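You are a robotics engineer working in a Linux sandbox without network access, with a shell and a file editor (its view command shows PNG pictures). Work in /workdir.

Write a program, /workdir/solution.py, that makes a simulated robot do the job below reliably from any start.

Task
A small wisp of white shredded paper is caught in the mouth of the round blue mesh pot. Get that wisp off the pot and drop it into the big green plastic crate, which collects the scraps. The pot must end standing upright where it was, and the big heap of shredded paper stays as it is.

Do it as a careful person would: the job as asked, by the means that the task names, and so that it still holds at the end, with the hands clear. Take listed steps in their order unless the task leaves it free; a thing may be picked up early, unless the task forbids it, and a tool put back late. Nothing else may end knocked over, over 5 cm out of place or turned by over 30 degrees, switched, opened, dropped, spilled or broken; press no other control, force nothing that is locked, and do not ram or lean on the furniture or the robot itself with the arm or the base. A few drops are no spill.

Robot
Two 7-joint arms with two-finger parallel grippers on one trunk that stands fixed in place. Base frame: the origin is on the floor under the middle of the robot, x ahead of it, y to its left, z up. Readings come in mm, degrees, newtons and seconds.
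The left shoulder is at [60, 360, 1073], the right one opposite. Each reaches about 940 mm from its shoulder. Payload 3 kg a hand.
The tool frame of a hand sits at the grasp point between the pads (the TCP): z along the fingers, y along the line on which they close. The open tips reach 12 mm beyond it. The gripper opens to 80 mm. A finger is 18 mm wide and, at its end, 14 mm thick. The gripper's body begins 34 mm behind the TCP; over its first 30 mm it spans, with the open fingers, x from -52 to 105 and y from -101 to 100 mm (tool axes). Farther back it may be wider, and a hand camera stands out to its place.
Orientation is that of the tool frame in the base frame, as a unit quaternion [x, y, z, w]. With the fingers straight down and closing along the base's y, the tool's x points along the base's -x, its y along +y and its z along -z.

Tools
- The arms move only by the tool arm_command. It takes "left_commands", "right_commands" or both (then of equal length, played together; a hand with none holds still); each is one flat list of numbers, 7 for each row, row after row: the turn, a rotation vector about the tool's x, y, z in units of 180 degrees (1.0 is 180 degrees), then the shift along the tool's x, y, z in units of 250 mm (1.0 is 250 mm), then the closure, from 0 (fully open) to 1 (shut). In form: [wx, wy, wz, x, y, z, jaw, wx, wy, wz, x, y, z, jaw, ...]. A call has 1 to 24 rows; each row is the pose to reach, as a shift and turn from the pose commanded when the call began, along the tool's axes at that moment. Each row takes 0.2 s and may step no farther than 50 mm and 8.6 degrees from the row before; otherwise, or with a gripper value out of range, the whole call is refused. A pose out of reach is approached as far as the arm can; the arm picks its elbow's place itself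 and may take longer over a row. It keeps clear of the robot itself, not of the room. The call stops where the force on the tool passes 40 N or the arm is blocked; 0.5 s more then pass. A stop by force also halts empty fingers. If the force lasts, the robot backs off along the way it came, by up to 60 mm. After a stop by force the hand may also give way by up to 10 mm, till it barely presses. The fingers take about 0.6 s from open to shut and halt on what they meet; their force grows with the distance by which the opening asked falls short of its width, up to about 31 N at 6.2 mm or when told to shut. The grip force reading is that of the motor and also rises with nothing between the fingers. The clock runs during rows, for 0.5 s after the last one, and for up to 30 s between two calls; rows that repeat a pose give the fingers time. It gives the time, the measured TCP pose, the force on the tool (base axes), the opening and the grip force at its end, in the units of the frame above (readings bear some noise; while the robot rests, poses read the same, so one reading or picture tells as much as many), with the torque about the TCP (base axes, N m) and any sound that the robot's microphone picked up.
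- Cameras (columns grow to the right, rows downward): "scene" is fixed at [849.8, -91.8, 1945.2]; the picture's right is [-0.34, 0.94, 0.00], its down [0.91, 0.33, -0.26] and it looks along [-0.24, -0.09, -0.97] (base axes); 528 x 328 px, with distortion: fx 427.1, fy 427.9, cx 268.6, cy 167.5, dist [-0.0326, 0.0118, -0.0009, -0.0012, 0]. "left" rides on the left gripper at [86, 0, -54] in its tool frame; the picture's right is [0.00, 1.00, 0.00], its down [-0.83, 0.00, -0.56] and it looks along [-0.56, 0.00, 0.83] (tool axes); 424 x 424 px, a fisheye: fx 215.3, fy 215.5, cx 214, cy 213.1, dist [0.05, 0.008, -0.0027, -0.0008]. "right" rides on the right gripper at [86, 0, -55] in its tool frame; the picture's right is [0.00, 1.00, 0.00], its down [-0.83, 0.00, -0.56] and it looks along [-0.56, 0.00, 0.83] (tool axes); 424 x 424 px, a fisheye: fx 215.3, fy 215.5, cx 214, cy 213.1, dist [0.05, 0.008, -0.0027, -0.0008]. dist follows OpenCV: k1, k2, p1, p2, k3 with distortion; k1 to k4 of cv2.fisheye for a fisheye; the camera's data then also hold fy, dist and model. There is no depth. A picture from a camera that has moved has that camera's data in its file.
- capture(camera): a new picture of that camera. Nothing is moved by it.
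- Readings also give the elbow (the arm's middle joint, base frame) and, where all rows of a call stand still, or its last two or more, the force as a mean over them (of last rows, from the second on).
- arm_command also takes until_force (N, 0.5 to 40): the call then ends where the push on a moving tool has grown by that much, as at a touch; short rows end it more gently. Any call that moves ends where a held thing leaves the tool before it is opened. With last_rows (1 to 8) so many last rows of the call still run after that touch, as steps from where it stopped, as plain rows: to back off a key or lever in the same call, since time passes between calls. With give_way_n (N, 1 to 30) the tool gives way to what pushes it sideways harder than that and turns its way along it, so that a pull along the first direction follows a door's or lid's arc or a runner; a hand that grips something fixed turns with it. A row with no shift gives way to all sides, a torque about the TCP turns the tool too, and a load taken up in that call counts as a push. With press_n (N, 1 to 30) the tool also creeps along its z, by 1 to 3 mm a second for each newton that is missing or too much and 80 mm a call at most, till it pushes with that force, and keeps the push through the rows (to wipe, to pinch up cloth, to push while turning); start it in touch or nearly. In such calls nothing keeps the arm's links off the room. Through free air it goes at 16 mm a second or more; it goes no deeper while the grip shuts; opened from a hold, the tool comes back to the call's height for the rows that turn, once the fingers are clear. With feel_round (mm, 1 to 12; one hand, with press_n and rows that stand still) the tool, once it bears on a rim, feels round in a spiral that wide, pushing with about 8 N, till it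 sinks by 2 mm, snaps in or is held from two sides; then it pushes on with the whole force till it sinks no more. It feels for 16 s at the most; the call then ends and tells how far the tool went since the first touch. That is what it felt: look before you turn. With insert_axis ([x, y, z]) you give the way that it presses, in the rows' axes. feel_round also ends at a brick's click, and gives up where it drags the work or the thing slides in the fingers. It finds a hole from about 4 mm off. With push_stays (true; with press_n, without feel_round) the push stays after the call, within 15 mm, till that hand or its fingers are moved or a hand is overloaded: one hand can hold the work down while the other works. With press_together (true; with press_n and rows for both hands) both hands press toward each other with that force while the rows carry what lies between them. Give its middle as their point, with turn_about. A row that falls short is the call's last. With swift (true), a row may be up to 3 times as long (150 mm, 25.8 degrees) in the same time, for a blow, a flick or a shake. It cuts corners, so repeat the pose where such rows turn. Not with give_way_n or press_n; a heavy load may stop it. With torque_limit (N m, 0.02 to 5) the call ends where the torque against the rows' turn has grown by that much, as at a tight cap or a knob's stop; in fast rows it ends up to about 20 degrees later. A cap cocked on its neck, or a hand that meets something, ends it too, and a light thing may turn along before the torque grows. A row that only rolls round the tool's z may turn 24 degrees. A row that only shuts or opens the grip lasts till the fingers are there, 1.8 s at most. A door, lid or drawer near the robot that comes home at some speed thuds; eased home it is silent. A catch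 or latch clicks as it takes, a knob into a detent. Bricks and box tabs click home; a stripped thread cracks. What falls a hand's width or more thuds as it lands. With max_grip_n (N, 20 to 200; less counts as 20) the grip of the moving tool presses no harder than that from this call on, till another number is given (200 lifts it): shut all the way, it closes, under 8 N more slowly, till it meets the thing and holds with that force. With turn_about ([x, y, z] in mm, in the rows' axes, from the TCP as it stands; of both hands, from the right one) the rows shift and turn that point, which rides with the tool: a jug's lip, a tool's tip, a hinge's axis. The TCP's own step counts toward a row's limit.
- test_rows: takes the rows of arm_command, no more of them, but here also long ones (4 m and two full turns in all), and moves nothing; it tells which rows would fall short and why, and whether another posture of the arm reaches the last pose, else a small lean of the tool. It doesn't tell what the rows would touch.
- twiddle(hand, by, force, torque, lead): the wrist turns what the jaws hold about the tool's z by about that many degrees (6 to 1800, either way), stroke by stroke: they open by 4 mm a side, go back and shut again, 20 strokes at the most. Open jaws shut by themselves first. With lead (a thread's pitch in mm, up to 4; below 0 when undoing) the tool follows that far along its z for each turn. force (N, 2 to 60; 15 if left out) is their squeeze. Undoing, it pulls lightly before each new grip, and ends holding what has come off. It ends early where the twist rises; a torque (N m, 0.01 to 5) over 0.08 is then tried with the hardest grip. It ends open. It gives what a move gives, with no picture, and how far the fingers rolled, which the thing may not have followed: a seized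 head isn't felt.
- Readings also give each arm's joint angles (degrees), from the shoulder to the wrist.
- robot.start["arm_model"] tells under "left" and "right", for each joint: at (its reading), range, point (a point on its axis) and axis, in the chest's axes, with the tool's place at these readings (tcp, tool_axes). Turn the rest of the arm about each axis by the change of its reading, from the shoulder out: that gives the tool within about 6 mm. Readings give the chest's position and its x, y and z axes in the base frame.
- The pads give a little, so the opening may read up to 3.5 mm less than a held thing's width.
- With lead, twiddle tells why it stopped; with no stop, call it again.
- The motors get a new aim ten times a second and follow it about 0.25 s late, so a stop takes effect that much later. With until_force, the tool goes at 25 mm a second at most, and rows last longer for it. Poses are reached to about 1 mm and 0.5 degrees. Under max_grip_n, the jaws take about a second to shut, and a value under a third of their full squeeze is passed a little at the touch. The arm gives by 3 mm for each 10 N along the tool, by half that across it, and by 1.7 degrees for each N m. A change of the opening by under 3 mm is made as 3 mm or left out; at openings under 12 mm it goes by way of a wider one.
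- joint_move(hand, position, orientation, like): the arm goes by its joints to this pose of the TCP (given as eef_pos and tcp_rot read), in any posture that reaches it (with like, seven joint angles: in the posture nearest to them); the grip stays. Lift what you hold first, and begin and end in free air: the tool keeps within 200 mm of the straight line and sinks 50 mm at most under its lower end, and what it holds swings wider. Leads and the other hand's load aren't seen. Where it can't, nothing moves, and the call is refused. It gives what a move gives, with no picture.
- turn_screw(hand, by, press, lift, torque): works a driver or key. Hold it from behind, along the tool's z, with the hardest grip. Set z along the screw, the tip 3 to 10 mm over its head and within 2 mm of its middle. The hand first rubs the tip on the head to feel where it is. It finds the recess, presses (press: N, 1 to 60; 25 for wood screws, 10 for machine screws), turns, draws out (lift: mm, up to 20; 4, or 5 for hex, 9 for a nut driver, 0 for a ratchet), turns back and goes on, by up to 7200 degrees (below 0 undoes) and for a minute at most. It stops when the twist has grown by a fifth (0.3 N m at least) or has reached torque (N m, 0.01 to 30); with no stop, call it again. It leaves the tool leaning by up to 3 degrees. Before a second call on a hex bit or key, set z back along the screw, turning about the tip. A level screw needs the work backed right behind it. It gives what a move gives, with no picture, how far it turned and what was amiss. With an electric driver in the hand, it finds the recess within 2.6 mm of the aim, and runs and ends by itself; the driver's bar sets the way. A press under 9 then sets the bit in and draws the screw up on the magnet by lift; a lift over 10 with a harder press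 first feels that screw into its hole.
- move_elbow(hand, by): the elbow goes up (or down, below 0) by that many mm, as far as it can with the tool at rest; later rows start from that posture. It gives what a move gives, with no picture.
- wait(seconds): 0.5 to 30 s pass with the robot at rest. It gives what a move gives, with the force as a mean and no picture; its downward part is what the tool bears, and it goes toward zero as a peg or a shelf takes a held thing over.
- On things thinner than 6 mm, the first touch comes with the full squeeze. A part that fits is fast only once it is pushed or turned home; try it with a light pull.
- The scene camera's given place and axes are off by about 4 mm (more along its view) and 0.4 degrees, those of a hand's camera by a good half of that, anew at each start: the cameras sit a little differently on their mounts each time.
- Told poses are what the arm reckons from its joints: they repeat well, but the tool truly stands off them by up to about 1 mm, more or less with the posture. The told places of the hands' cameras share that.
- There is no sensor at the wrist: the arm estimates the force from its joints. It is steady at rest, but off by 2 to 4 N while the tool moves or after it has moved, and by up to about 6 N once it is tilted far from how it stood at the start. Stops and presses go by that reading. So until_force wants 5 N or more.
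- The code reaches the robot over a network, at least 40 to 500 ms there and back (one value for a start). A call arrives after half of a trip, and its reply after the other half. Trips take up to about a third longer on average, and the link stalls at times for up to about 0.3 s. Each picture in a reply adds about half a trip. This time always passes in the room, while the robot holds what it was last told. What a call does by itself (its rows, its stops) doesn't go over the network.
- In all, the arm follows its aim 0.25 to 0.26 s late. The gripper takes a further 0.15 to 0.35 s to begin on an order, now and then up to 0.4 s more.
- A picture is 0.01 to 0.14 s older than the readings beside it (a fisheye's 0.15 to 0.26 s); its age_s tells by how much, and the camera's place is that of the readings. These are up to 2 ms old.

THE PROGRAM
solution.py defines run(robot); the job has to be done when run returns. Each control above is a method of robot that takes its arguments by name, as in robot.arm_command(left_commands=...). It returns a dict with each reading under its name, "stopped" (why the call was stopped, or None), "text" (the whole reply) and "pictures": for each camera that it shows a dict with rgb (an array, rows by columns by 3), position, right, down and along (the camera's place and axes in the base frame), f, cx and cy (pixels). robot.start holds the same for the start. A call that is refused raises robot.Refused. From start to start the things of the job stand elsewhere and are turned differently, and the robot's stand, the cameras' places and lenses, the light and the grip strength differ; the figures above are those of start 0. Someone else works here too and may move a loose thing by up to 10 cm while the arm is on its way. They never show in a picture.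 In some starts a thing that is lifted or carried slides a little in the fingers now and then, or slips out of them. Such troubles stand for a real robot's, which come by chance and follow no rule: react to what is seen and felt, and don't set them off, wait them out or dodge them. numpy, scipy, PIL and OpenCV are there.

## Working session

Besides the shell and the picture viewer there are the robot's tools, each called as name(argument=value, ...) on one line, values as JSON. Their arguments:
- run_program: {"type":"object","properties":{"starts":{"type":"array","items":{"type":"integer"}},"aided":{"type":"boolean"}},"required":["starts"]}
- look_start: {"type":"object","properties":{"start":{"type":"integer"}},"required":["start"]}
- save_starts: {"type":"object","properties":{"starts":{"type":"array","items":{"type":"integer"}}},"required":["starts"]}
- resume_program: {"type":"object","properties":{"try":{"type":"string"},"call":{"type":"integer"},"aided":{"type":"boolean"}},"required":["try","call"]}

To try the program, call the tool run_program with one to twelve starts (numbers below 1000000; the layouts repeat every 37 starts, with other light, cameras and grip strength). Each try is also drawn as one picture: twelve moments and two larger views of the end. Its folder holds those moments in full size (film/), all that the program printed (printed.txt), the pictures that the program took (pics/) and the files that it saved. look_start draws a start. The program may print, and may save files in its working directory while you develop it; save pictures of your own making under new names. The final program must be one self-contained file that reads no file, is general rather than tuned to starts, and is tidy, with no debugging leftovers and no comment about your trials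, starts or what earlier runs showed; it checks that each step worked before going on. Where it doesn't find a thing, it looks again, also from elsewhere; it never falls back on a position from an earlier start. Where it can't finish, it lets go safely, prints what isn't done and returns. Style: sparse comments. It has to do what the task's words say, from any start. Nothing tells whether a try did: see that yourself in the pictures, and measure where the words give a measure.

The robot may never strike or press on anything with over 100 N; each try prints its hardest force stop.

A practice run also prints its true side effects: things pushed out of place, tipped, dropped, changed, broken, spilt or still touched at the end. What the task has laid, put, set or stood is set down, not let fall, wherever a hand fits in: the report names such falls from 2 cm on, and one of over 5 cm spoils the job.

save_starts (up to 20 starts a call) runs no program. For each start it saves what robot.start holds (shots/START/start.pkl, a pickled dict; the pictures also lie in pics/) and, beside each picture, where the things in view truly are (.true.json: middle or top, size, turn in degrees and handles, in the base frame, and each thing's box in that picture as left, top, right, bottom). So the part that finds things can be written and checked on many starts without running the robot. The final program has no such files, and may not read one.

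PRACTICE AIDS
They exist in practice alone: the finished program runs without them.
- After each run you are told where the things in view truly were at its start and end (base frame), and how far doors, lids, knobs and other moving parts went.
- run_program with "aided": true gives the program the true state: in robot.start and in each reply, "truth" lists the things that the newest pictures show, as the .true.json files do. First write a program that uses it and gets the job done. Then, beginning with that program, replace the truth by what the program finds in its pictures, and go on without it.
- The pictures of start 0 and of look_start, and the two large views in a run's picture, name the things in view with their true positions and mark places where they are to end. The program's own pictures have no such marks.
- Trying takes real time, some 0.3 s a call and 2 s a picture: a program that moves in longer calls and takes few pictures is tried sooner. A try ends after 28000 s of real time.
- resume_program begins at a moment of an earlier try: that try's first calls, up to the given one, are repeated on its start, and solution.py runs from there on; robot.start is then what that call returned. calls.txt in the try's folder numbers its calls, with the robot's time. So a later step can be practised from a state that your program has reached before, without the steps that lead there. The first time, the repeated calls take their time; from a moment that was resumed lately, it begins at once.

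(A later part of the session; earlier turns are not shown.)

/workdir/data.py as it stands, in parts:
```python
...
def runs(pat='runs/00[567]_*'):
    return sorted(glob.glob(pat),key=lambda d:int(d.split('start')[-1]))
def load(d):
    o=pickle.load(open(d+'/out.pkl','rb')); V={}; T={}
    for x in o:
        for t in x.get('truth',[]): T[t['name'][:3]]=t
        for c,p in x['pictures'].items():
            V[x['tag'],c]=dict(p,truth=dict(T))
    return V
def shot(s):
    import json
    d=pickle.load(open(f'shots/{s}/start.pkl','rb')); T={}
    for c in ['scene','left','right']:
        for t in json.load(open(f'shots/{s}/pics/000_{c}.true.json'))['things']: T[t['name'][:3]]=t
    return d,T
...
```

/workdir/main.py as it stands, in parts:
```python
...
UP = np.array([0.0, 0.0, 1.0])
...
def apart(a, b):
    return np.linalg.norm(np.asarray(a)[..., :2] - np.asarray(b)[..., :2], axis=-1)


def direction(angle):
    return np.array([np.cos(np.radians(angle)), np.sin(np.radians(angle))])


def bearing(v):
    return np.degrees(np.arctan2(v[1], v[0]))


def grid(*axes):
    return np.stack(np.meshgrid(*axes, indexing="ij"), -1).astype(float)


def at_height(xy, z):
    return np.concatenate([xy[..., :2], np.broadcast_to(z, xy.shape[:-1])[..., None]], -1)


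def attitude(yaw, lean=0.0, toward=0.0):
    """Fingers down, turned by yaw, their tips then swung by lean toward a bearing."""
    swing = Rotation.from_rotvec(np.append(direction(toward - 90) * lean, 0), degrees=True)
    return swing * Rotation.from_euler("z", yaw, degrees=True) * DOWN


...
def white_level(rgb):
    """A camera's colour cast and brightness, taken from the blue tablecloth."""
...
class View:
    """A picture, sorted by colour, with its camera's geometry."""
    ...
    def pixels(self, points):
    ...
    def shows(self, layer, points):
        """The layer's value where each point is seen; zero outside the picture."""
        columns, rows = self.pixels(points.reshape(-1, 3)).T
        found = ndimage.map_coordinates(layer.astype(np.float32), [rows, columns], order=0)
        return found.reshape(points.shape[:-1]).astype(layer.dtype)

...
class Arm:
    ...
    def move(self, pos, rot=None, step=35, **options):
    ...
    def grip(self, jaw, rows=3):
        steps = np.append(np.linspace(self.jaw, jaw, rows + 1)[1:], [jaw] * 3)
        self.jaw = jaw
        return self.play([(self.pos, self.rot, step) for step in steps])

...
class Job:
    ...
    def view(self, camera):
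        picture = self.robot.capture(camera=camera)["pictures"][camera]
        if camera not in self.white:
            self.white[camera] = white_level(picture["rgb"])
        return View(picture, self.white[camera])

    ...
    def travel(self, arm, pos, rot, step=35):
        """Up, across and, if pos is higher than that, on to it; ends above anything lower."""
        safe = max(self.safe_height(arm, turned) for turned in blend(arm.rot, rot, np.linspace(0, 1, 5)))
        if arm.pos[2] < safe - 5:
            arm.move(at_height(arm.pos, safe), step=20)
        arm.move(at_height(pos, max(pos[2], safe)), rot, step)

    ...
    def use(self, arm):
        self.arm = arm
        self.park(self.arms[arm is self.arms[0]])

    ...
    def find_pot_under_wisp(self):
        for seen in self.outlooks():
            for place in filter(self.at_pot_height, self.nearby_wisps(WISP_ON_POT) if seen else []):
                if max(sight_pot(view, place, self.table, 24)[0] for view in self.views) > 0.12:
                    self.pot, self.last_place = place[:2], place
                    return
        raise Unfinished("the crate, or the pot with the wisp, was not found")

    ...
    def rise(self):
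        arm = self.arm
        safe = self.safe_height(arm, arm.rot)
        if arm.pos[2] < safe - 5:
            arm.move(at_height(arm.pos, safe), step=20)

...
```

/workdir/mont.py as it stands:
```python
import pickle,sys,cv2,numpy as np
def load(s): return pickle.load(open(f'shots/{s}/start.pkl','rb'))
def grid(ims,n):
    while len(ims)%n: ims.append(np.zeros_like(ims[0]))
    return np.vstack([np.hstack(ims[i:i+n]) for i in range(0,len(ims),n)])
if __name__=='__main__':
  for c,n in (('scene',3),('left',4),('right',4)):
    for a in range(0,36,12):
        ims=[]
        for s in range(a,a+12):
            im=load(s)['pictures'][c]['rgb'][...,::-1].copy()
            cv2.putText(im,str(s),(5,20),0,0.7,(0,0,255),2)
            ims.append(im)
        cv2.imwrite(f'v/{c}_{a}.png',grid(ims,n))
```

View /workdir/v/a.png

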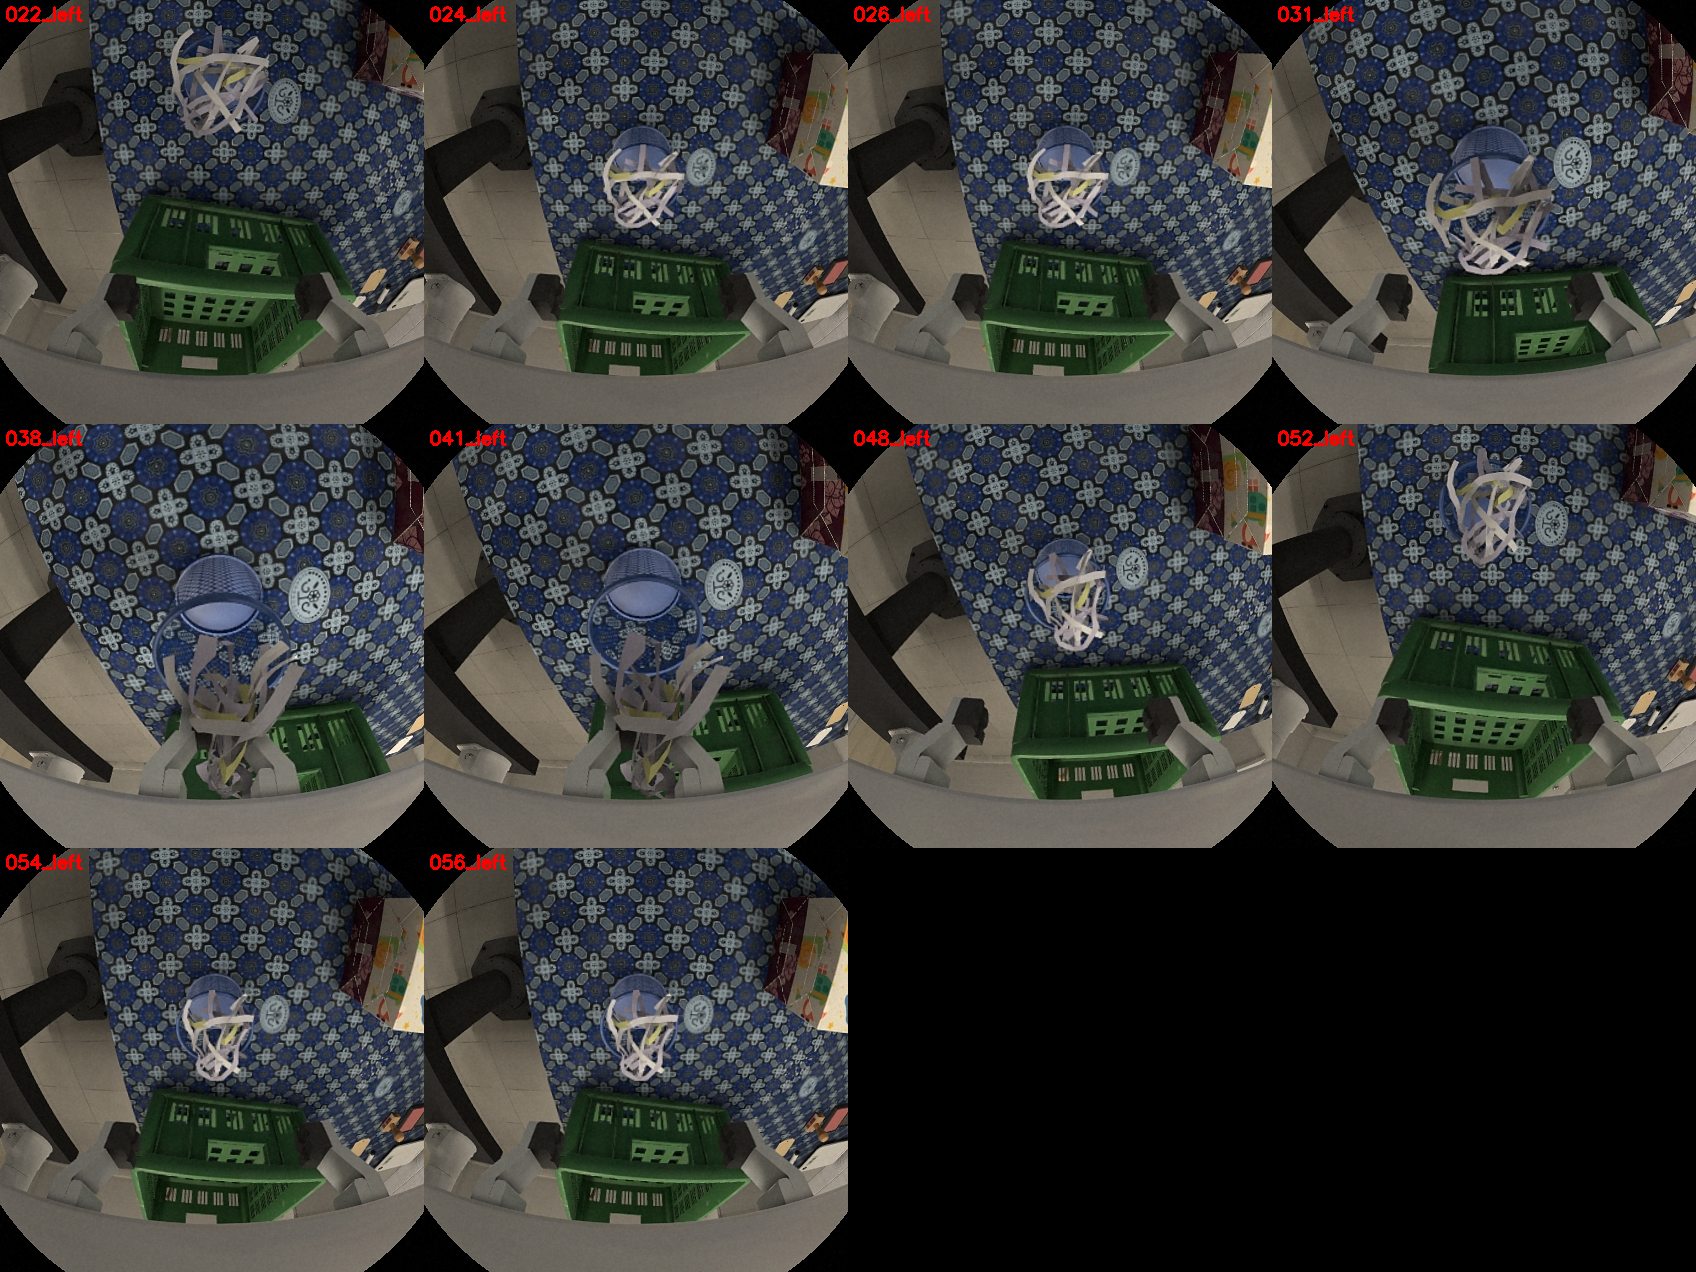

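```bash
cd /workdir && cat >> data.py <<'EOF'
def pics(d):
    import json,os
    out=[]
    for f in sorted(glob.glob(d+'/pics/*.png')):
        p=json.load(open(f[:-4]+'.json')); p['rgb']=cv2.imread(f)[...,::-1].copy(); p['name']=os.path.basename(f)[:-4]; p['cam']=p['name'][4:]; out.append(p)
    return out
def truth(d): return shot(int(d.split('start')[-1])%37)[1]
def views(d):
    import main as S
    P=pics(d); W={p['cam']:S.white_level(p['rgb']) for p in P[:3]}; V=[]
    for p in P:
        v=S.View(p,W[p['cam']]); v.name=p['name']; v.cam=p['cam']; v.rgb=p['rgb']; V.append(v)
    return V
EOF
cat > t16.py <<'EOF'
from data import *
import main as S
from main import *
np.set_printoptions(precision=2,suppress=True,linewidth=220)
ims=[]
for d in runs('runs/01[23]_*'):
    T=truth(d); c=np.array(T['wis']['centre']); row=[]
    for v in views(d):
        if v.cam=='left' and np.linalg.norm(v.eye-at_height(c,760.))<330 and apart(v.eye,c)>50:
            P=at_height(c[:2]+grid(*[np.arange(-120,121,2)]*2),764.); w=v.shows(v.warmth,P); clear=v.shows(~(v.pale|v.green),P)&(w<-0.05)
            r=apart(P,c); lvl=np.percentile(w[clear],70)
            row.append(f'{lvl:.2f}/{np.percentile(w[clear&(r<30)],80)-lvl:.2f}')
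            if '112' in d and len(ims)<16: ims+=[np.dstack([v.shows(v.rgb[...,j],P) for j in(2,1,0)]),cv2.cvtColor(np.clip((w+0.7)*350,0,255).astype(np.uint8),8)]
    print(d[-3:],*row)
from mont import grid as G
cv2.imwrite('v/a.png',cv2.resize(G(ims,6),None,fx=2,fy=2))
EOF
python t16.py
```

```text
100 -0.21/-0.05 -0.21/-0.06 -0.21/-0.14 -0.22/-0.23 -0.23/-0.20 -0.24/-0.20 -0.24/-0.20
101 -0.23/-0.06 -0.23/-0.06 -0.23/-0.16 -0.24/-0.25 -0.25/-0.23 -0.26/-0.23 -0.26/-0.24
102 -0.22/-0.07 -0.22/-0.08 -0.22/-0.16 -0.23/-0.21 -0.24/-0.20 -0.25/-0.20 -0.25/-0.22
103 -0.21/-0.09 -0.22/-0.08 -0.22/-0.49 -0.26/-0.51 -0.26/-0.49 -0.25/-0.47 -0.25/-0.22
104 -0.21/-0.32 -0.21/-0.06 -0.21/-0.07 -0.21/-0.25 -0.20/-0.29 -0.20/-0.26 -0.21/-0.25 -0.22/-0.26
105 -0.21/-0.13 -0.22/-0.06 -0.22/-0.07 -0.22/-0.12 -0.23/-0.22 -0.24/-0.22 -0.24/-0.23 -0.25/-0.25
106 -0.21/-0.11 -0.22/-0.09 -0.22/-0.08 -0.22/-0.16 -0.23/-0.21 -0.23/-0.20 -0.24/-0.22 -0.25/-0.24
107 -0.22/-0.04 -0.22/-0.05 -0.22/-0.11 -0.26/-0.48 -0.26/-0.46 -0.25/-0.44 -0.25/-0.24
108 -0.22/-0.07 -0.22/-0.08 -0.22/-0.10 -0.22/-0.24 -0.23/-0.23 -0.24/-0.25 -0.24/-0.25
109 -0.22/-0.09 -0.22/-0.10 -0.22/-0.15 -0.23/-0.22 -0.23/-0.22 -0.25/-0.23 -0.25/-0.26
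110 -0.22/-0.03 -0.22/-0.02 -0.22/-0.14 -0.22/-0.23 -0.23/-0.22 -0.24/-0.23 -0.25/-0.22
111 -0.22/-0.09 -0.22/-0.07 -0.22/-0.13 -0.22/-0.23 -0.23/-0.22 -0.24/-0.24 -0.25/-0.25
112 -0.22/-0.31 -0.22/-0.12 -0.22/-0.12 -0.22/-0.15 -0.23/-0.17 -0.23/-0.16 -0.22/0.03 -0.22/-0.02 -0.22/-0.03 -0.22/-0.15 -0.22/-0.27 -0.22/-0.25 -0.24/-0.23 -0.24/-0.19
113 -0.23/-0.05 -0.23/-0.06 -0.23/-0.04 -0.23/-0.15 -0.24/-0.24 -0.24/-0.24 -0.25/-0.24 -0.26/-0.25
114 -0.24/-0.02 -0.24/-0.04 -0.23/-0.15 -0.25/-0.26 -0.25/-0.23 -0.27/-0.21 -0.27/-0.22
```

View /workdir/v/a.png

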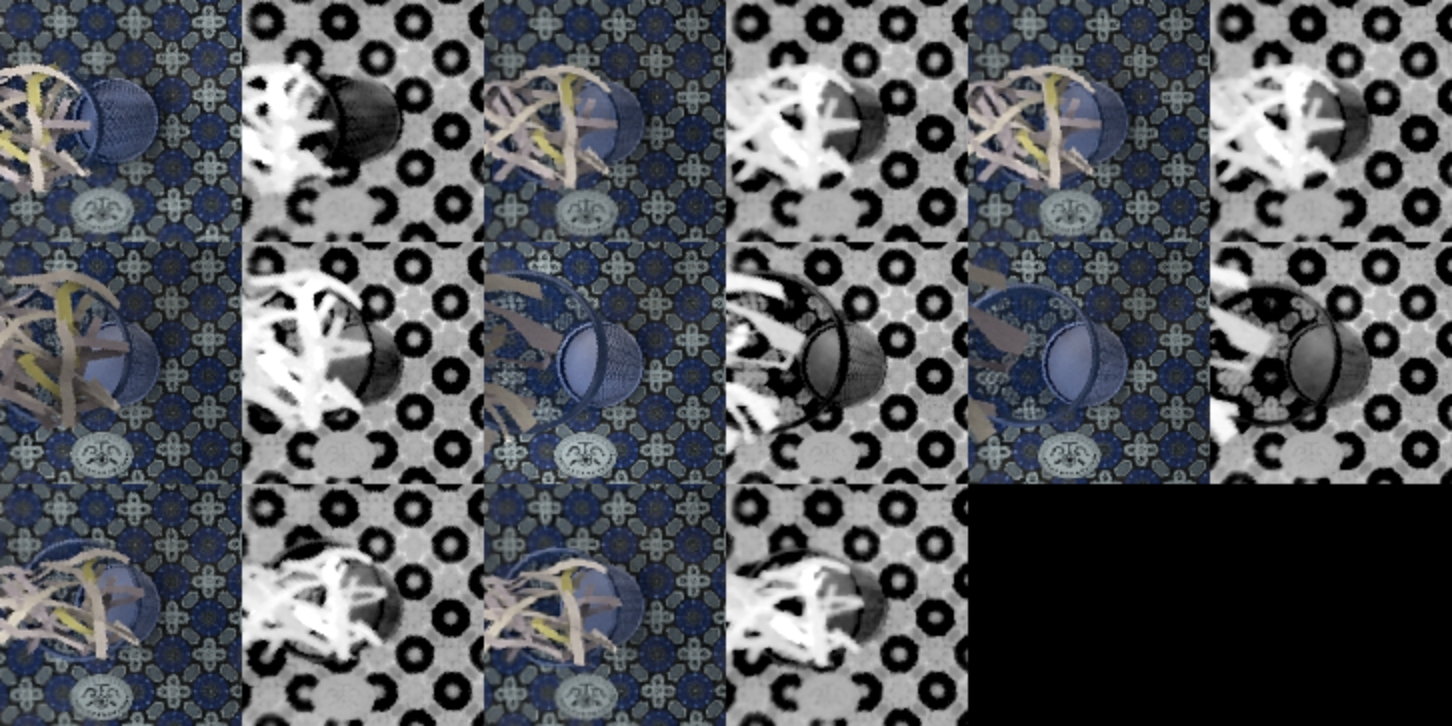

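```bash
cd /workdir && cat > x1.py <<'EOF'

def run(robot):
    job=Job(robot); arm=job.arm
    T={t['name'][:3]:t for t in robot.start['truth']}
    job.find_pot_under_wisp(); job.use(arm); job.table=760.; c=np.array(T['wis']['centre'],float)
    pos=at_height(c,865.); rot=attitude(-90)
    job.travel(arm,pos,rot); arm.move(pos+66*UP,rot,step=15); job.view('left')
    arm.move(pos+11*UP,rot,step=5); job.view('left')
    arm.move(pos,rot,step=2); arm.grip(1.0,rows=2); print('opening',arm.opening)
    for h in (15,25,40,55):
        arm.move(pos+h*UP,step=4); r=robot.capture(camera='left'); print(h,[(t['centre'],t.get('tilt')) for t in r['truth'] if t['name'][:3]=='pen'])
    arm.move(pos,step=4); arm.grip(0.0); job.rise()
EOF
python dev.py x1.py
```

```text
(no output)
```

run_program(starts=[1,2,3,4,5,6], aided=true)

```text
start 1: the program crashed; ended at 18 s after 10 calls; force stops 0; side effects: pen pot is still touched; picture: runs/014_start1/film.png
truly, at the start (base frame, mm): wisp of shredded paper middle [680.0, 110.0, 865.0], turned -90.0 degrees; delivery crate middle [686.0, -270.0, 845.0], turned 81.0 degrees; pen pot middle [680.0, 110.0, 809.0], turned -90.0 degrees
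truly, at the end (base frame, mm): wisp of shredded paper middle [680.0, 110.0, 865.0], turned -90.0 degrees; delivery crate middle [686.0, -270.0, 845.0], turned 81.0 degrees; pen pot middle [680.0, 110.0, 809.0], turned -90.0 degrees; gift with a red bow middle [960.0, 207.0, 859.0], turned -89.0 degrees; maroon gift middle [961.0, 209.0, 792.0], turned -91.0 degrees
Traceback (most recent call last):
  File "solution.py", line 769, in run
    arm.move(pos,rot,step=2); arm.grip(1.0,rows=2); print('opening',arm.opening)
    ~~~~~~~~^^^^^^^^^^^^^^^^
  File "solution.py", line 358, in move
    raise Setback(f"the {self.side} hand stopped short ({stopped or 'out of reach'})")
<run_path>.Setback: the left hand stopped short (out of reach)

start 2: the program crashed; ended at 17 s after 10 calls; force stops 0; side effects: pen pot is still touched; picture: runs/014_start2/film.png
truly, at the start (base frame, mm): wisp of shredded paper middle [630.0, 160.0, 865.0], turned -90.0 degrees; delivery crate middle [697.0, -276.0, 845.0], turned -152.0 degrees; pen pot middle [630.0, 160.0, 809.0], turned -90.0 degrees; gift with a red bow middle [910.0, 257.0, 859.0], turned -89.0 degrees
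truly, at the end (base frame, mm): wisp of shredded paper middle [632.0, 160.0, 866.0], turned -90.0 degrees; delivery crate middle [697.0, -276.0, 845.0], turned -152.0 degrees; pen pot middle [631.0, 160.0, 810.0], turned -90.0 degrees; gift with a red bow middle [910.0, 257.0, 859.0], turned -89.0 degrees; maroon gift middle [911.0, 259.0, 792.0], turned -91.0 degrees
Traceback (most recent call last):
  File "solution.py", line 769, in run
    arm.move(pos,rot,step=2); arm.grip(1.0,rows=2); print('opening',arm.opening)
    ~~~~~~~~^^^^^^^^^^^^^^^^
  File "solution.py", line 358, in move
    raise Setback(f"the {self.side} hand stopped short ({stopped or 'out of reach'})")
<run_path>.Setback: the left hand stopped short (out of reach)

start 3: the program crashed; ended at 16 s after 10 calls; force stops 0; side effects: pen pot is still touched; picture: runs/014_start3/film.png
truly, at the start (base frame, mm): wisp of shredded paper middle [730.0, 110.0, 865.0], turned -90.0 degrees; delivery crate middle [759.0, -305.0, 845.0], turned -50.0 degrees; pen pot middle [730.0, 110.0, 809.0], turned -90.0 degrees
truly, at the end (base frame, mm): wisp of shredded paper middle [730.0, 110.0, 865.0], turned -90.0 degrees; delivery crate middle [759.0, -305.0, 845.0], turned -50.0 degrees; pen pot middle [730.0, 110.0, 809.0], turned -90.0 degrees; gift with a red bow middle [1010.0, 207.0, 859.0], turned -89.0 degrees; maroon gift middle [1011.0, 209.0, 792.0], turned -90.0 degrees
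Traceback (most recent call last):
  File "solution.py", line 769, in run
    arm.move(pos,rot,step=2); arm.grip(1.0,rows=2); print('opening',arm.opening)
    ~~~~~~~~^^^^^^^^^^^^^^^^
  File "solution.py", line 358, in move
    raise Setback(f"the {self.side} hand stopped short ({stopped or 'out of reach'})")
<run_path>.Setback: the left hand stopped short (out of reach)

start 4: the program crashed; ended at 15 s after 10 calls; force stops 0; side effects: pen pot is still touched; picture: runs/014_start4/film.png
truly, at the start (base frame, mm): wisp of shredded paper middle [680.0, 210.0, 865.0], turned -90.0 degrees; delivery crate middle [703.0, -45.0, 845.0], turned 8.0 degrees; pen pot middle [680.0, 210.0, 809.0], turned -90.0 degrees
truly, at the end (base frame, mm): wisp of shredded paper middle [681.0, 210.0, 866.0], turned -90.0 degrees; delivery crate middle [703.0, -45.0, 845.0], turned 8.0 degrees; pen pot middle [681.0, 210.0, 809.0], turned -90.0 degrees; gift with a red bow middle [960.0, 307.0, 859.0], turned -89.0 degrees; maroon gift middle [961.0, 309.0, 792.0], turned -91.0 degrees
Traceback (most recent call last):
  File "solution.py", line 769, in run
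    arm.move(pos,rot,step=2); arm.grip(1.0,rows=2); print('opening',arm.opening)
    ~~~~~~~~^^^^^^^^^^^^^^^^
  File "solution.py", line 358, in move
    raise Setback(f"the {self.side} hand stopped short ({stopped or 'out of reach'})")
<run_path>.Setback: the left hand stopped short (out of reach)

start 5: the program ran to its end; ended at 35 s after 22 calls; force stops 0; side effects: none; picture: runs/014_start5/film.png
truly, at the start (base frame, mm): wisp of shredded paper middle [680.0, 160.0, 865.0], turned -90.0 degrees; delivery crate middle [719.0, -192.0, 845.0], turned 94.0 degrees
truly, at the end (base frame, mm): wisp of shredded paper middle [679.0, 160.0, 865.0], turned -90.0 degrees; delivery crate middle [719.0, -192.0, 845.0], turned 94.0 degrees; pen pot middle [679.0, 160.0, 809.0], turned -90.0 degrees; gift with a red bow middle [960.0, 257.0, 859.0], turned -89.0 degrees; maroon gift middle [961.0, 259.0, 792.0], turned -90.0 degrees
opening 79.2
15 [([681.0, 160.0, 825.0], 0)]
25 [([680.0, 160.0, 834.0], 0)]
40 [([681.0, 160.0, 849.0], 0)]
55 [([680.0, 160.0, 865.0], 0)]

start 6: the program ran to its end; ended at 33 s after 22 calls; force stops 0; side effects: none; picture: runs/014_start6/film.png
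truly, at the start (base frame, mm): wisp of shredded paper middle [680.0, 160.0, 865.0], turned -90.0 degrees; delivery crate middle [705.0, -207.0, 845.0], turned 175.0 degrees; pen pot middle [680.0, 160.0, 809.0], turned -90.0 degrees
truly, at the end (base frame, mm): wisp of shredded paper middle [679.0, 159.0, 865.0], turned -91.0 degrees; delivery crate middle [705.0, -207.0, 845.0], turned 175.0 degrees; pen pot middle [679.0, 159.0, 809.0], turned -90.0 degrees; gift with a red bow middle [960.0, 257.0, 859.0], turned -89.0 degrees; maroon gift middle [961.0, 259.0, 792.0], turned -91.0 degrees
opening 79.2
15 [([680.0, 159.0, 823.0], 0)]
25 [([680.0, 159.0, 833.0], 0)]
40 [([680.0, 159.0, 849.0], 0)]
55 [([680.0, 160.0, 863.0], 0)]
```

```bash
cd /workdir && cat > t17.py <<'EOF'
from data import *
import main as S, time
from main import *
np.set_printoptions(precision=2,suppress=True,linewidth=220)
def circle(r,z,n=36,a0=0,a1=360): return at_height(r*direction(np.linspace(a0,a1,n,endpoint=False)).T,float(z))
def sp(view,near,table,radius,lo=0.03,hi=0.12,wr=0.5,wb=0.3):
    offsets=grid(*[np.arange(-radius,radius+1,2)]*2).reshape(-1,2)
    centres=at_height(near[:2]+offsets[apart(offsets,[0,0])<=radius],float(table))
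    known=~ndimage.binary_dilation(view.green|(view.warmth>-0.11),iterations=1)
    around=at_height(near[:2]+grid(*[np.arange(-120,121,6)]*2),float(table))
    cl=view.shows(view.warmth,around)[view.shows(known,around)]
    if len(cl)<200: return 0,near[:2],np.zeros(3)
    blue=np.interp(np.percentile(cl,75)-view.warmth,[lo,hi],[-1,1])*known
    facing=bearing(view.eye[:2]-near[:2])
    parts=[np.vstack([circle(r,4,n) for r,n in((10,8),(20,16),(29,22),(36,28))]),circle(39,97,48),np.vstack([circle(r,0,18,facing-90,facing+90) for r in(44,50)])]
    v=[view.shows(l,centres[:,None]+p).mean(1) for l,p in zip((np.where(blue>0,blue,2.5*blue),np.where(blue>0,blue,1.5*blue),np.where(blue>0,-blue,-0.5*blue)),parts)]
    sc=v[0]+wr*v[1]+wb*v[2]; i=sc.argmax()
    return sc[i],centres[i,:2],np.array([x[i] for x in v])
if __name__=='__main__':
  D=[]
  for d in runs()[::2]:
    V=load(d); W={c:S.white_level(V['start',c]['rgb']) for c in('scene','left','right')}
    for k in('hi','mid','low','lift','up'): D.append((k,S.View(V[k,'left'],W['left']),np.array(V['top','left']['truth']['pen']['centre'])))
  for d in runs('runs/01[23]_*'):
    c=np.array(truth(d)['wis']['centre'])
    for v in views(d):
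        if v.cam=='left' and np.linalg.norm(v.eye-at_height(c,760.))<450:
            r=apart(v.eye,c); k='n-top' if r<40 else 'n-far' if r>150 else 'n-%d'%(round(v.eye[2]/30)*30)
            D.append((k,v,c))
  for d in runs('runs/014_start[56]'):
    c=np.array(truth(d)['wis']['centre'])
    for v,k in zip([v for v in views(d) if v.cam=='left'][-4:],(15,25,40,55)): D.append((f'HANG{k}',v,c))
  for kw in (dict(),dict(wr=0.25),dict(lo=0.02,hi=0.09)):
    print(kw); E={}; t0=time.time()
    for k,v,c in D:
        s,p,parts=sp(v,c,760,60,**kw); s2,_,p2=sp(v,c,760,6,**kw)
        E.setdefault(k,[]).append([apart(p,c),s,*parts,s2,*p2,sp(v,c+[0,190,0],760,50,**kw)[0]])
    for k,a in E.items(): a=np.array(a); print(f'{k:8s}',len(a),'err max %.0f'%a[:,0].max(),'min %.0f'%a[:,0].min(),'min',a[:,1:-1].min(0),'max',a[:,1:].max(0))
    print((time.time()-t0)/len(D))
EOF
python t17.py
```

```text
{}
hi       18 err max 37 min 4 min [ 0.68  0.39  0.18 -0.18  0.49  0.46  0.05 -0.45] max [ 0.95  0.79  0.54  0.2   0.95  0.79  0.38 -0.03  0.14]
mid      18 err max 24 min 2 min [ 0.65  0.51  0.19 -0.39  0.58  0.5   0.19 -0.27] max [ 0.82  0.73  0.56 -0.01  0.82  0.66  0.51 -0.01  0.14]
low      18 err max 10 min 0 min [ 0.95  0.83  0.19 -0.16  0.89  0.8   0.11 -0.2 ] max [1.12 0.92 0.45 0.01 1.12 0.92 0.45 0.01 0.16]
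lift     18 err max 6 min 0 min [ 1.1   0.89  0.39 -0.15  1.1   0.89  0.39 -0.15] max [1.37 1.   0.77 0.05 1.37 1.   0.77 0.05 0.15]
up       18 err max 8 min 2 min [ 1.41  0.99  0.84 -0.14  1.41  0.99  0.84 -0.14] max [1.49 1.   1.   0.01 1.49 1.   1.   0.01 0.19]
n-far    32 err max 8 min 0 min [ 0.    0.    0.   -0.27  0.    0.    0.   -0.25] max [1.19 1.   0.53 0.   1.19 1.   0.5  0.   0.28]
n-top    16 err max 47 min 21 min [ 0.33  0.1   0.14 -0.19  0.14  0.06  0.24 -0.35] max [ 0.48  0.38  0.52  0.29  0.31  0.16  0.55 -0.07  0.04]
n-1050   66 err max 30 min 0 min [ 0.61  0.39  0.02 -0.32  0.55  0.39  0.22 -0.45] max [1.52 1.   1.   0.05 1.52 1.   1.   0.05 0.28]
n-990    32 err max 15 min 2 min [ 0.73  0.53  0.21 -0.37  0.6   0.52  0.21 -0.44] max [1.46 1.   1.   0.09 1.46 1.   1.   0.09 0.27]
n-960    16 err max 7 min 2 min [ 0.8   0.68  0.3  -0.42  0.74  0.59  0.35 -0.42] max [1.38 1.   0.83 0.06 1.38 1.   0.83 0.06 0.17]
HANG15   2 err max 3 min 2 min [ 1.23  1.    0.45 -0.03  1.23  1.    0.45 -0.03] max [1.24 1.   0.5  0.02 1.24 1.   0.5  0.02 0.1 ]
HANG25   2 err max 2 min 0 min [ 1.23  1.    0.49 -0.04  1.23  1.    0.49 -0.04] max [1.28 1.   0.56 0.   1.28 1.   0.56 0.   0.12]
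HANG40   2 err max 4 min 3 min [ 1.28  0.99  0.55 -0.06  1.28  0.99  0.55 -0.06] max [1.33 1.   0.73 0.02 1.33 1.   0.73 0.02 0.12]
HANG55   2 err max 8 min 6 min [1.37 1.   0.72 0.04 1.36 0.91 0.72 0.03] max [1.45 1.   0.87 0.05 1.37 1.   0.89 0.04 0.12]
0.1951562083684481
{'wr': 0.25}
hi       18 err max 16 min 4 min [ 0.61  0.6   0.15 -0.18  0.46  0.46  0.05 -0.45] max [ 0.85  0.79  0.41 -0.03  0.85  0.79  0.38 -0.03  0.08]
mid      18 err max 22 min 2 min [ 0.58  0.51  0.07 -0.39  0.53  0.51  0.19 -0.15] max [ 0.73  0.73  0.42 -0.01  0.71  0.66  0.44 -0.01  0.13]
low      18 err max 10 min 0 min [ 0.9   0.84  0.14 -0.13  0.85  0.8   0.11 -0.12] max [1.   0.92 0.45 0.02 1.   0.92 0.45 0.02 0.16]
lift     18 err max 10 min 0 min [ 1.01  0.91  0.28 -0.1   0.98  0.9   0.36 -0.07] max [1.19 1.   0.72 0.06 1.19 1.   0.72 0.06 0.15]
up       18 err max 9 min 2 min [ 1.19  0.99  0.84 -0.14  1.19  0.99  0.84 -0.14] max [1.24 1.   1.   0.02 1.24 1.   1.   0.01 0.16]
n-far    32 err max 6 min 0 min [ 0.    0.    0.   -0.22  0.    0.    0.   -0.22] max [1.09 1.   0.49 0.   1.09 1.   0.49 0.   0.17]
n-top    16 err max 48 min 21 min [ 0.32  0.22 -0.04 -0.19  0.1   0.07 -0.04 -0.29] max [ 0.42  0.39  0.45  0.29  0.23  0.2   0.41 -0.04  0.04]
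n-1050   66 err max 31 min 0 min [ 0.51  0.39 -0.12 -0.3   0.49  0.39  0.2  -0.45] max [1.27 1.   1.   0.07 1.27 1.   1.   0.05 0.28]
n-990    32 err max 15 min 2 min [ 0.61  0.53  0.15 -0.37  0.52  0.57  0.18 -0.44] max [1.24 1.   1.   0.09 1.24 1.   1.   0.09 0.24]
n-960    16 err max 7 min 0 min [ 0.72  0.68  0.3  -0.31  0.65  0.59  0.35 -0.42] max [1.19 1.   0.81 0.06 1.19 1.   0.83 0.06 0.17]
HANG15   2 err max 3 min 2 min [ 1.12  1.    0.45 -0.03  1.12  1.    0.45 -0.03] max [1.12 1.   0.5  0.02 1.12 1.   0.5  0.02 0.1 ]
HANG25   2 err max 3 min 2 min [ 1.11  1.    0.47 -0.01  1.11  1.    0.47 -0.01] max [1.14 1.   0.56 0.   1.14 1.   0.56 0.   0.12]
HANG40   2 err max 7 min 3 min [1.14 1.   0.54 0.02 1.14 1.   0.55 0.02] max [1.16 1.   0.55 0.08 1.15 1.   0.59 0.03 0.12]
HANG55   2 err max 8 min 6 min [ 1.19  1.    0.72  0.04  1.16  0.99  0.72 -0.04] max [1.23 1.   0.87 0.05 1.19 1.   0.73 0.04 0.12]
0.20709233192297127
{'lo': 0.02, 'hi': 0.09}
hi       18 err max 41 min 4 min [ 0.77  0.45  0.22 -0.25  0.55  0.51  0.07 -0.53] max [ 0.98  0.84  0.67  0.15  0.98  0.84  0.5  -0.06  0.4 ]
mid      18 err max 27 min 2 min [ 0.68  0.56  0.3  -0.46  0.63  0.51  0.21 -0.36] max [ 0.86  0.75  0.55 -0.1   0.86  0.72  0.57 -0.08  0.23]
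low      18 err max 10 min 2 min [ 0.95  0.84  0.19 -0.22  0.89  0.82  0.22 -0.31] max [ 1.11  0.92  0.51 -0.03  1.11  0.92  0.51 -0.03  0.19]
lift     18 err max 10 min 0 min [ 1.1   0.92  0.34 -0.16  1.09  0.9   0.4  -0.22] max [1.36 1.   0.72 0.02 1.36 1.   0.72 0.02 0.15]
up       18 err max 8 min 0 min [ 1.39  1.    0.84 -0.19  1.39  1.    0.84 -0.19] max [ 1.48  1.    1.   -0.02  1.48  1.    1.   -0.02  0.29]
n-far    32 err max 8 min 0 min [ 0.    0.    0.   -0.33  0.    0.    0.   -0.33] max [1.2  1.   0.54 0.   1.2  1.   0.54 0.   0.47]
n-top    16 err max 59 min 33 min [ 0.4   0.12  0.27 -0.25  0.17  0.07  0.26 -0.36] max [ 0.55  0.39  0.65  0.24  0.33  0.17  0.58 -0.04  0.03]
n-1050   66 err max 53 min 0 min [ 0.66  0.4  -0.03 -0.37  0.58  0.44  0.24 -0.53] max [1.5  1.   1.   0.04 1.5  1.   1.   0.   0.36]
n-990    32 err max 15 min 2 min [ 0.75  0.56  0.23 -0.46  0.63  0.61  0.23 -0.48] max [1.46 1.   1.   0.05 1.46 1.   1.   0.05 0.47]
n-960    16 err max 8 min 2 min [ 0.81  0.68  0.33 -0.46  0.79  0.64  0.39 -0.46] max [1.38 1.   0.83 0.03 1.38 1.   0.83 0.03 0.18]
HANG15   2 err max 3 min 2 min [ 1.21  1.    0.48 -0.1   1.21  1.    0.48 -0.1 ] max [ 1.22  1.    0.5  -0.09  1.22  1.    0.5  -0.09  0.09]
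HANG25   2 err max 2 min 0 min [ 1.21  1.    0.49 -0.12  1.21  1.    0.49 -0.12] max [ 1.27  1.    0.56 -0.05  1.27  1.    0.56 -0.05  0.11]
HANG40   2 err max 4 min 3 min [ 1.27  1.    0.56 -0.12  1.27  1.    0.56 -0.12] max [ 1.34  1.    0.76 -0.05  1.34  1.    0.76 -0.05  0.1 ]
HANG55   2 err max 8 min 6 min [ 1.37  1.    0.78 -0.06  1.37  0.94  0.78 -0.06] max [ 1.45  1.    0.91 -0.03  1.39  1.    0.91 -0.02  0.15]
0.2011777428480295
```

```bash
cd /workdir && cat > t18.py <<'EOF'
from t17 import *
D=[]
for d in runs():
    V=load(d); W=S.white_level(V['start','left']['rgb']); v=S.View(V['lift','left'],W)
    D.append(('lift',v,np.array(V['top','left']['truth']['pen']['centre']),v.eye[2]-54-875))
for d in runs('runs/01[23]_*'):
    c=np.array(truth(d)['wis']['centre']); L=[v for v in views(d) if v.cam=='left']
    for a,b in zip(L,L[1:]):
        if abs(a.eye[2]-955)<5 and apart(a.eye,c)<110: D+=[('n25',a,c,25),('n55',b,c,55)]
for d in runs('runs/014_start[56]'):
    c=np.array(truth(d)['wis']['centre'])
    for v,k in zip([v for v in views(d) if v.cam=='left'][-4:],(15,25,40,55)): D.append((f'HANG{k}',v,c,k))
E={}
for k,v,c,h in D:
    a=sp(v,c,760,6); b=sp(v,c,760+h,6); E.setdefault(k,[]).append([h,a[0],b[0],b[0]-a[0],*(b[2]-a[2])])
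for k,a in E.items(): a=np.array(a); print(k,len(a),'min',a.min(0),'max',a.max(0))
EOF
python t18.py
```

```text
lift 36 min [29.1   1.1   0.7  -0.56 -0.31 -0.62 -0.59] max [30.7   1.37  1.04 -0.24 -0.01 -0.17 -0.06]
n25 16 min [25.    0.74  0.43 -0.47 -0.19 -0.62 -0.27] max [25.    1.38  1.06 -0.17  0.   -0.24 -0.  ]
n55 16 min [55.    0.83  0.4  -0.7  -0.34 -0.88 -0.61] max [55.    1.46  1.03 -0.36  0.   -0.16 -0.04]
HANG15 2 min [15.    1.23  1.1  -0.13 -0.01 -0.21 -0.08] max [15.    1.24  1.16 -0.08  0.   -0.13 -0.04]
HANG25 2 min [25.    1.23  1.09 -0.14  0.   -0.23 -0.13] max [25.    1.28  1.15 -0.14  0.   -0.2  -0.08]
HANG40 2 min [40.    1.28  1.08 -0.19  0.   -0.38 -0.25] max [40.    1.33  1.16 -0.17  0.01 -0.24  0.03]
HANG55 2 min [55.    1.36  1.12 -0.25  0.   -0.45 -0.19] max [55.    1.37  1.17 -0.19  0.09 -0.41 -0.14]
```

```bash
cd /workdir && cat > t19.py <<'EOF'
from t17 import *
from mont import grid as G
ims=[]
d='runs/014_start5'; c=np.array(truth(d)['wis']['centre'])
for v,h in zip([v for v in views(d) if v.cam=='left'][-6:],(0,0,15,25,40,55)):
    im=v.rgb[...,::-1].copy(); print(v.name,v.eye)
    for hh,col in((0,(0,255,0)),(h,(0,0,255))):
        for z in(4,97):
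            for p in v.pixels(circle(39,z,60)+at_height(c,760.+hh)): cv2.circle(im,tuple(int(x) for x in p),1,col,-1)
    ims.append(im)
cv2.imwrite('v/a.png',G(ims,3))
EOF
python t19.py
```

```text
009_left [680.9 245.7 986. ]
011_left [679.9 244.9 930.5]
016_left [681.6 245.4 935.6]
019_left [680.7 245.3 944.2]
021_left [681.5 245.  959.8]
023_left [680.7 245.4 974.9]
```

View /workdir/v/a.png

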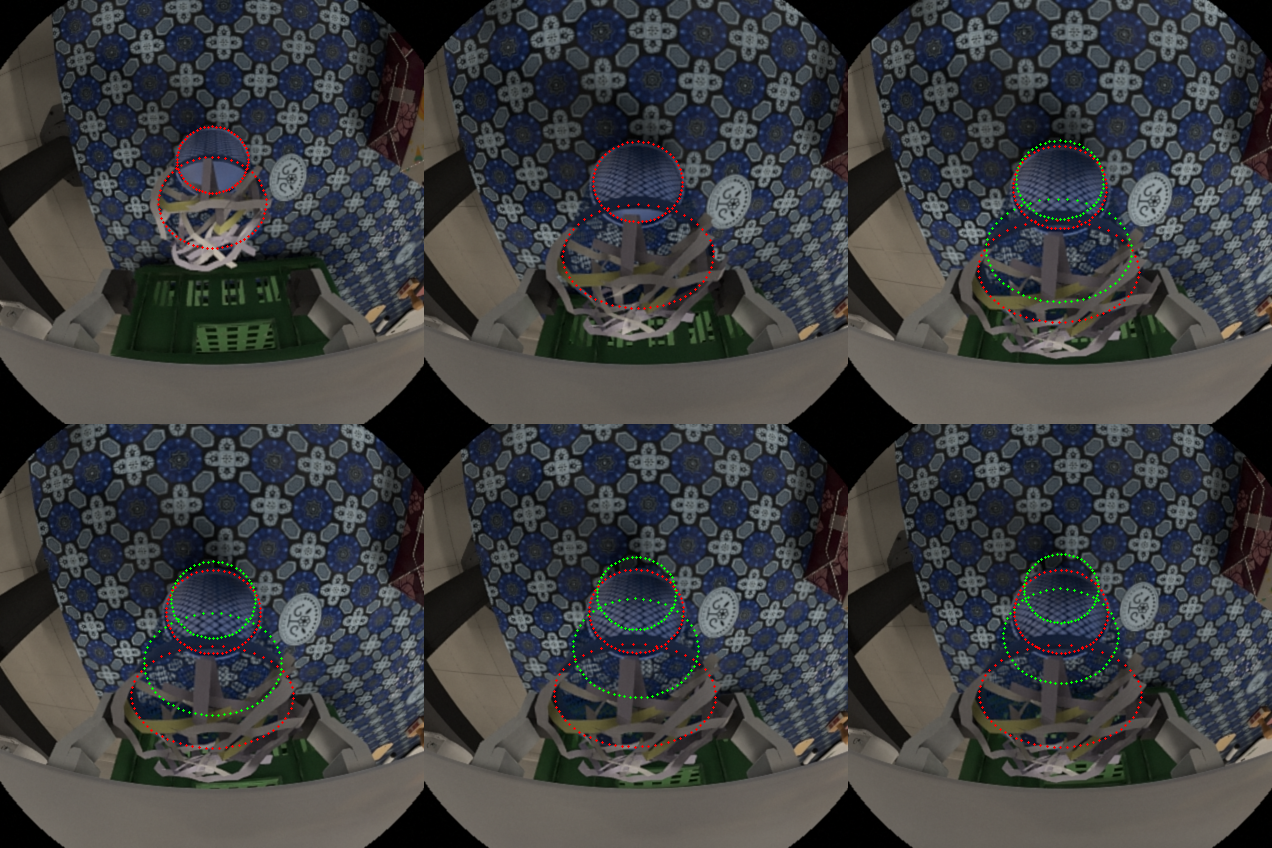

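```bash
cd /workdir && cat > t20.py <<'EOF'
from t17 import *
def light(v): return np.log(cv2.GaussianBlur(v.rgb.astype(np.float32),(0,0),1.5)+2)
def test(a,b,c,R=38):
    o=grid(*[np.arange(-R,R+1,2)]*2).reshape(-1,2); P=at_height(c[:2]+o[apart(o,[0,0])<R],764.)
    P=P[a.shows(a.warmth<-0.13,P)]
    out=[]
    for ch in (0,2):
        was=a.shows(light(a)[...,ch],P)
        out+=[np.corrcoef(was,b.shows(light(b)[...,ch],P+s))[0,1] for s in(0,b.eye-a.eye)]
    return out+[len(P)]
D=[]
def mk(V,k,W): v=S.View(V[k,'left'],W); v.rgb=V[k,'left']['rgb']; return v
for d in runs():
    V=load(d); W=S.white_level(V['start','left']['rgb'])
    D.append(('lift',mk(V,'shut',W),mk(V,'lift',W),np.array(V['top','left']['truth']['pen']['centre'])))
for d in runs('runs/01[23]_*'):
    c=np.array(truth(d)['wis']['centre']); L=[v for v in views(d) if v.cam=='left']
    for a,b in zip(L,L[1:]):
        if abs(a.eye[2]-955)<5 and apart(a.eye,c)<110: D+=[('n25-55',a,b,c)]
for d in runs('runs/014_start[56]'):
    c=np.array(truth(d)['wis']['centre']); L=[v for v in views(d) if v.cam=='left'][-4:]
    D+=[('HANG',L[0],L[2],c),('HANG',L[1],L[3],c)]
for R in(38,46):
  E={}
  for k,a,b,c in D: E.setdefault(k,[]).append(test(a,b,c,R))
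  for k,a in E.items(): a=np.array(a); print(R,k,len(a),'min',a.min(0),'max',a.max(0))
EOF
python t20.py
```

```text
38 lift 36 min [ -0.39  -0.23  -0.38  -0.16 968.  ] max [  -0.05    0.23    0.02    0.26 1124.  ]
38 n25-55 16 min [  0.1   -0.35   0.11  -0.34 712.  ] max [   0.52    0.27    0.67    0.49 1125.  ]
38 HANG 4 min [   0.52    0.95    0.6     0.93 1125.  ] max [   0.74    0.99    0.76    0.98 1125.  ]
46 lift 36 min [  -0.05   -0.14   -0.02   -0.09 1412.  ] max [   0.5     0.27    0.62    0.29 1618.  ]
46 n25-55 16 min [  0.41  -0.22   0.46  -0.16 980.  ] max [   0.75    0.29    0.81    0.47 1649.  ]
46 HANG 4 min [   0.57    0.83    0.67    0.86 1639.  ] max [   0.7     0.89    0.74    0.9  1647.  ]
```

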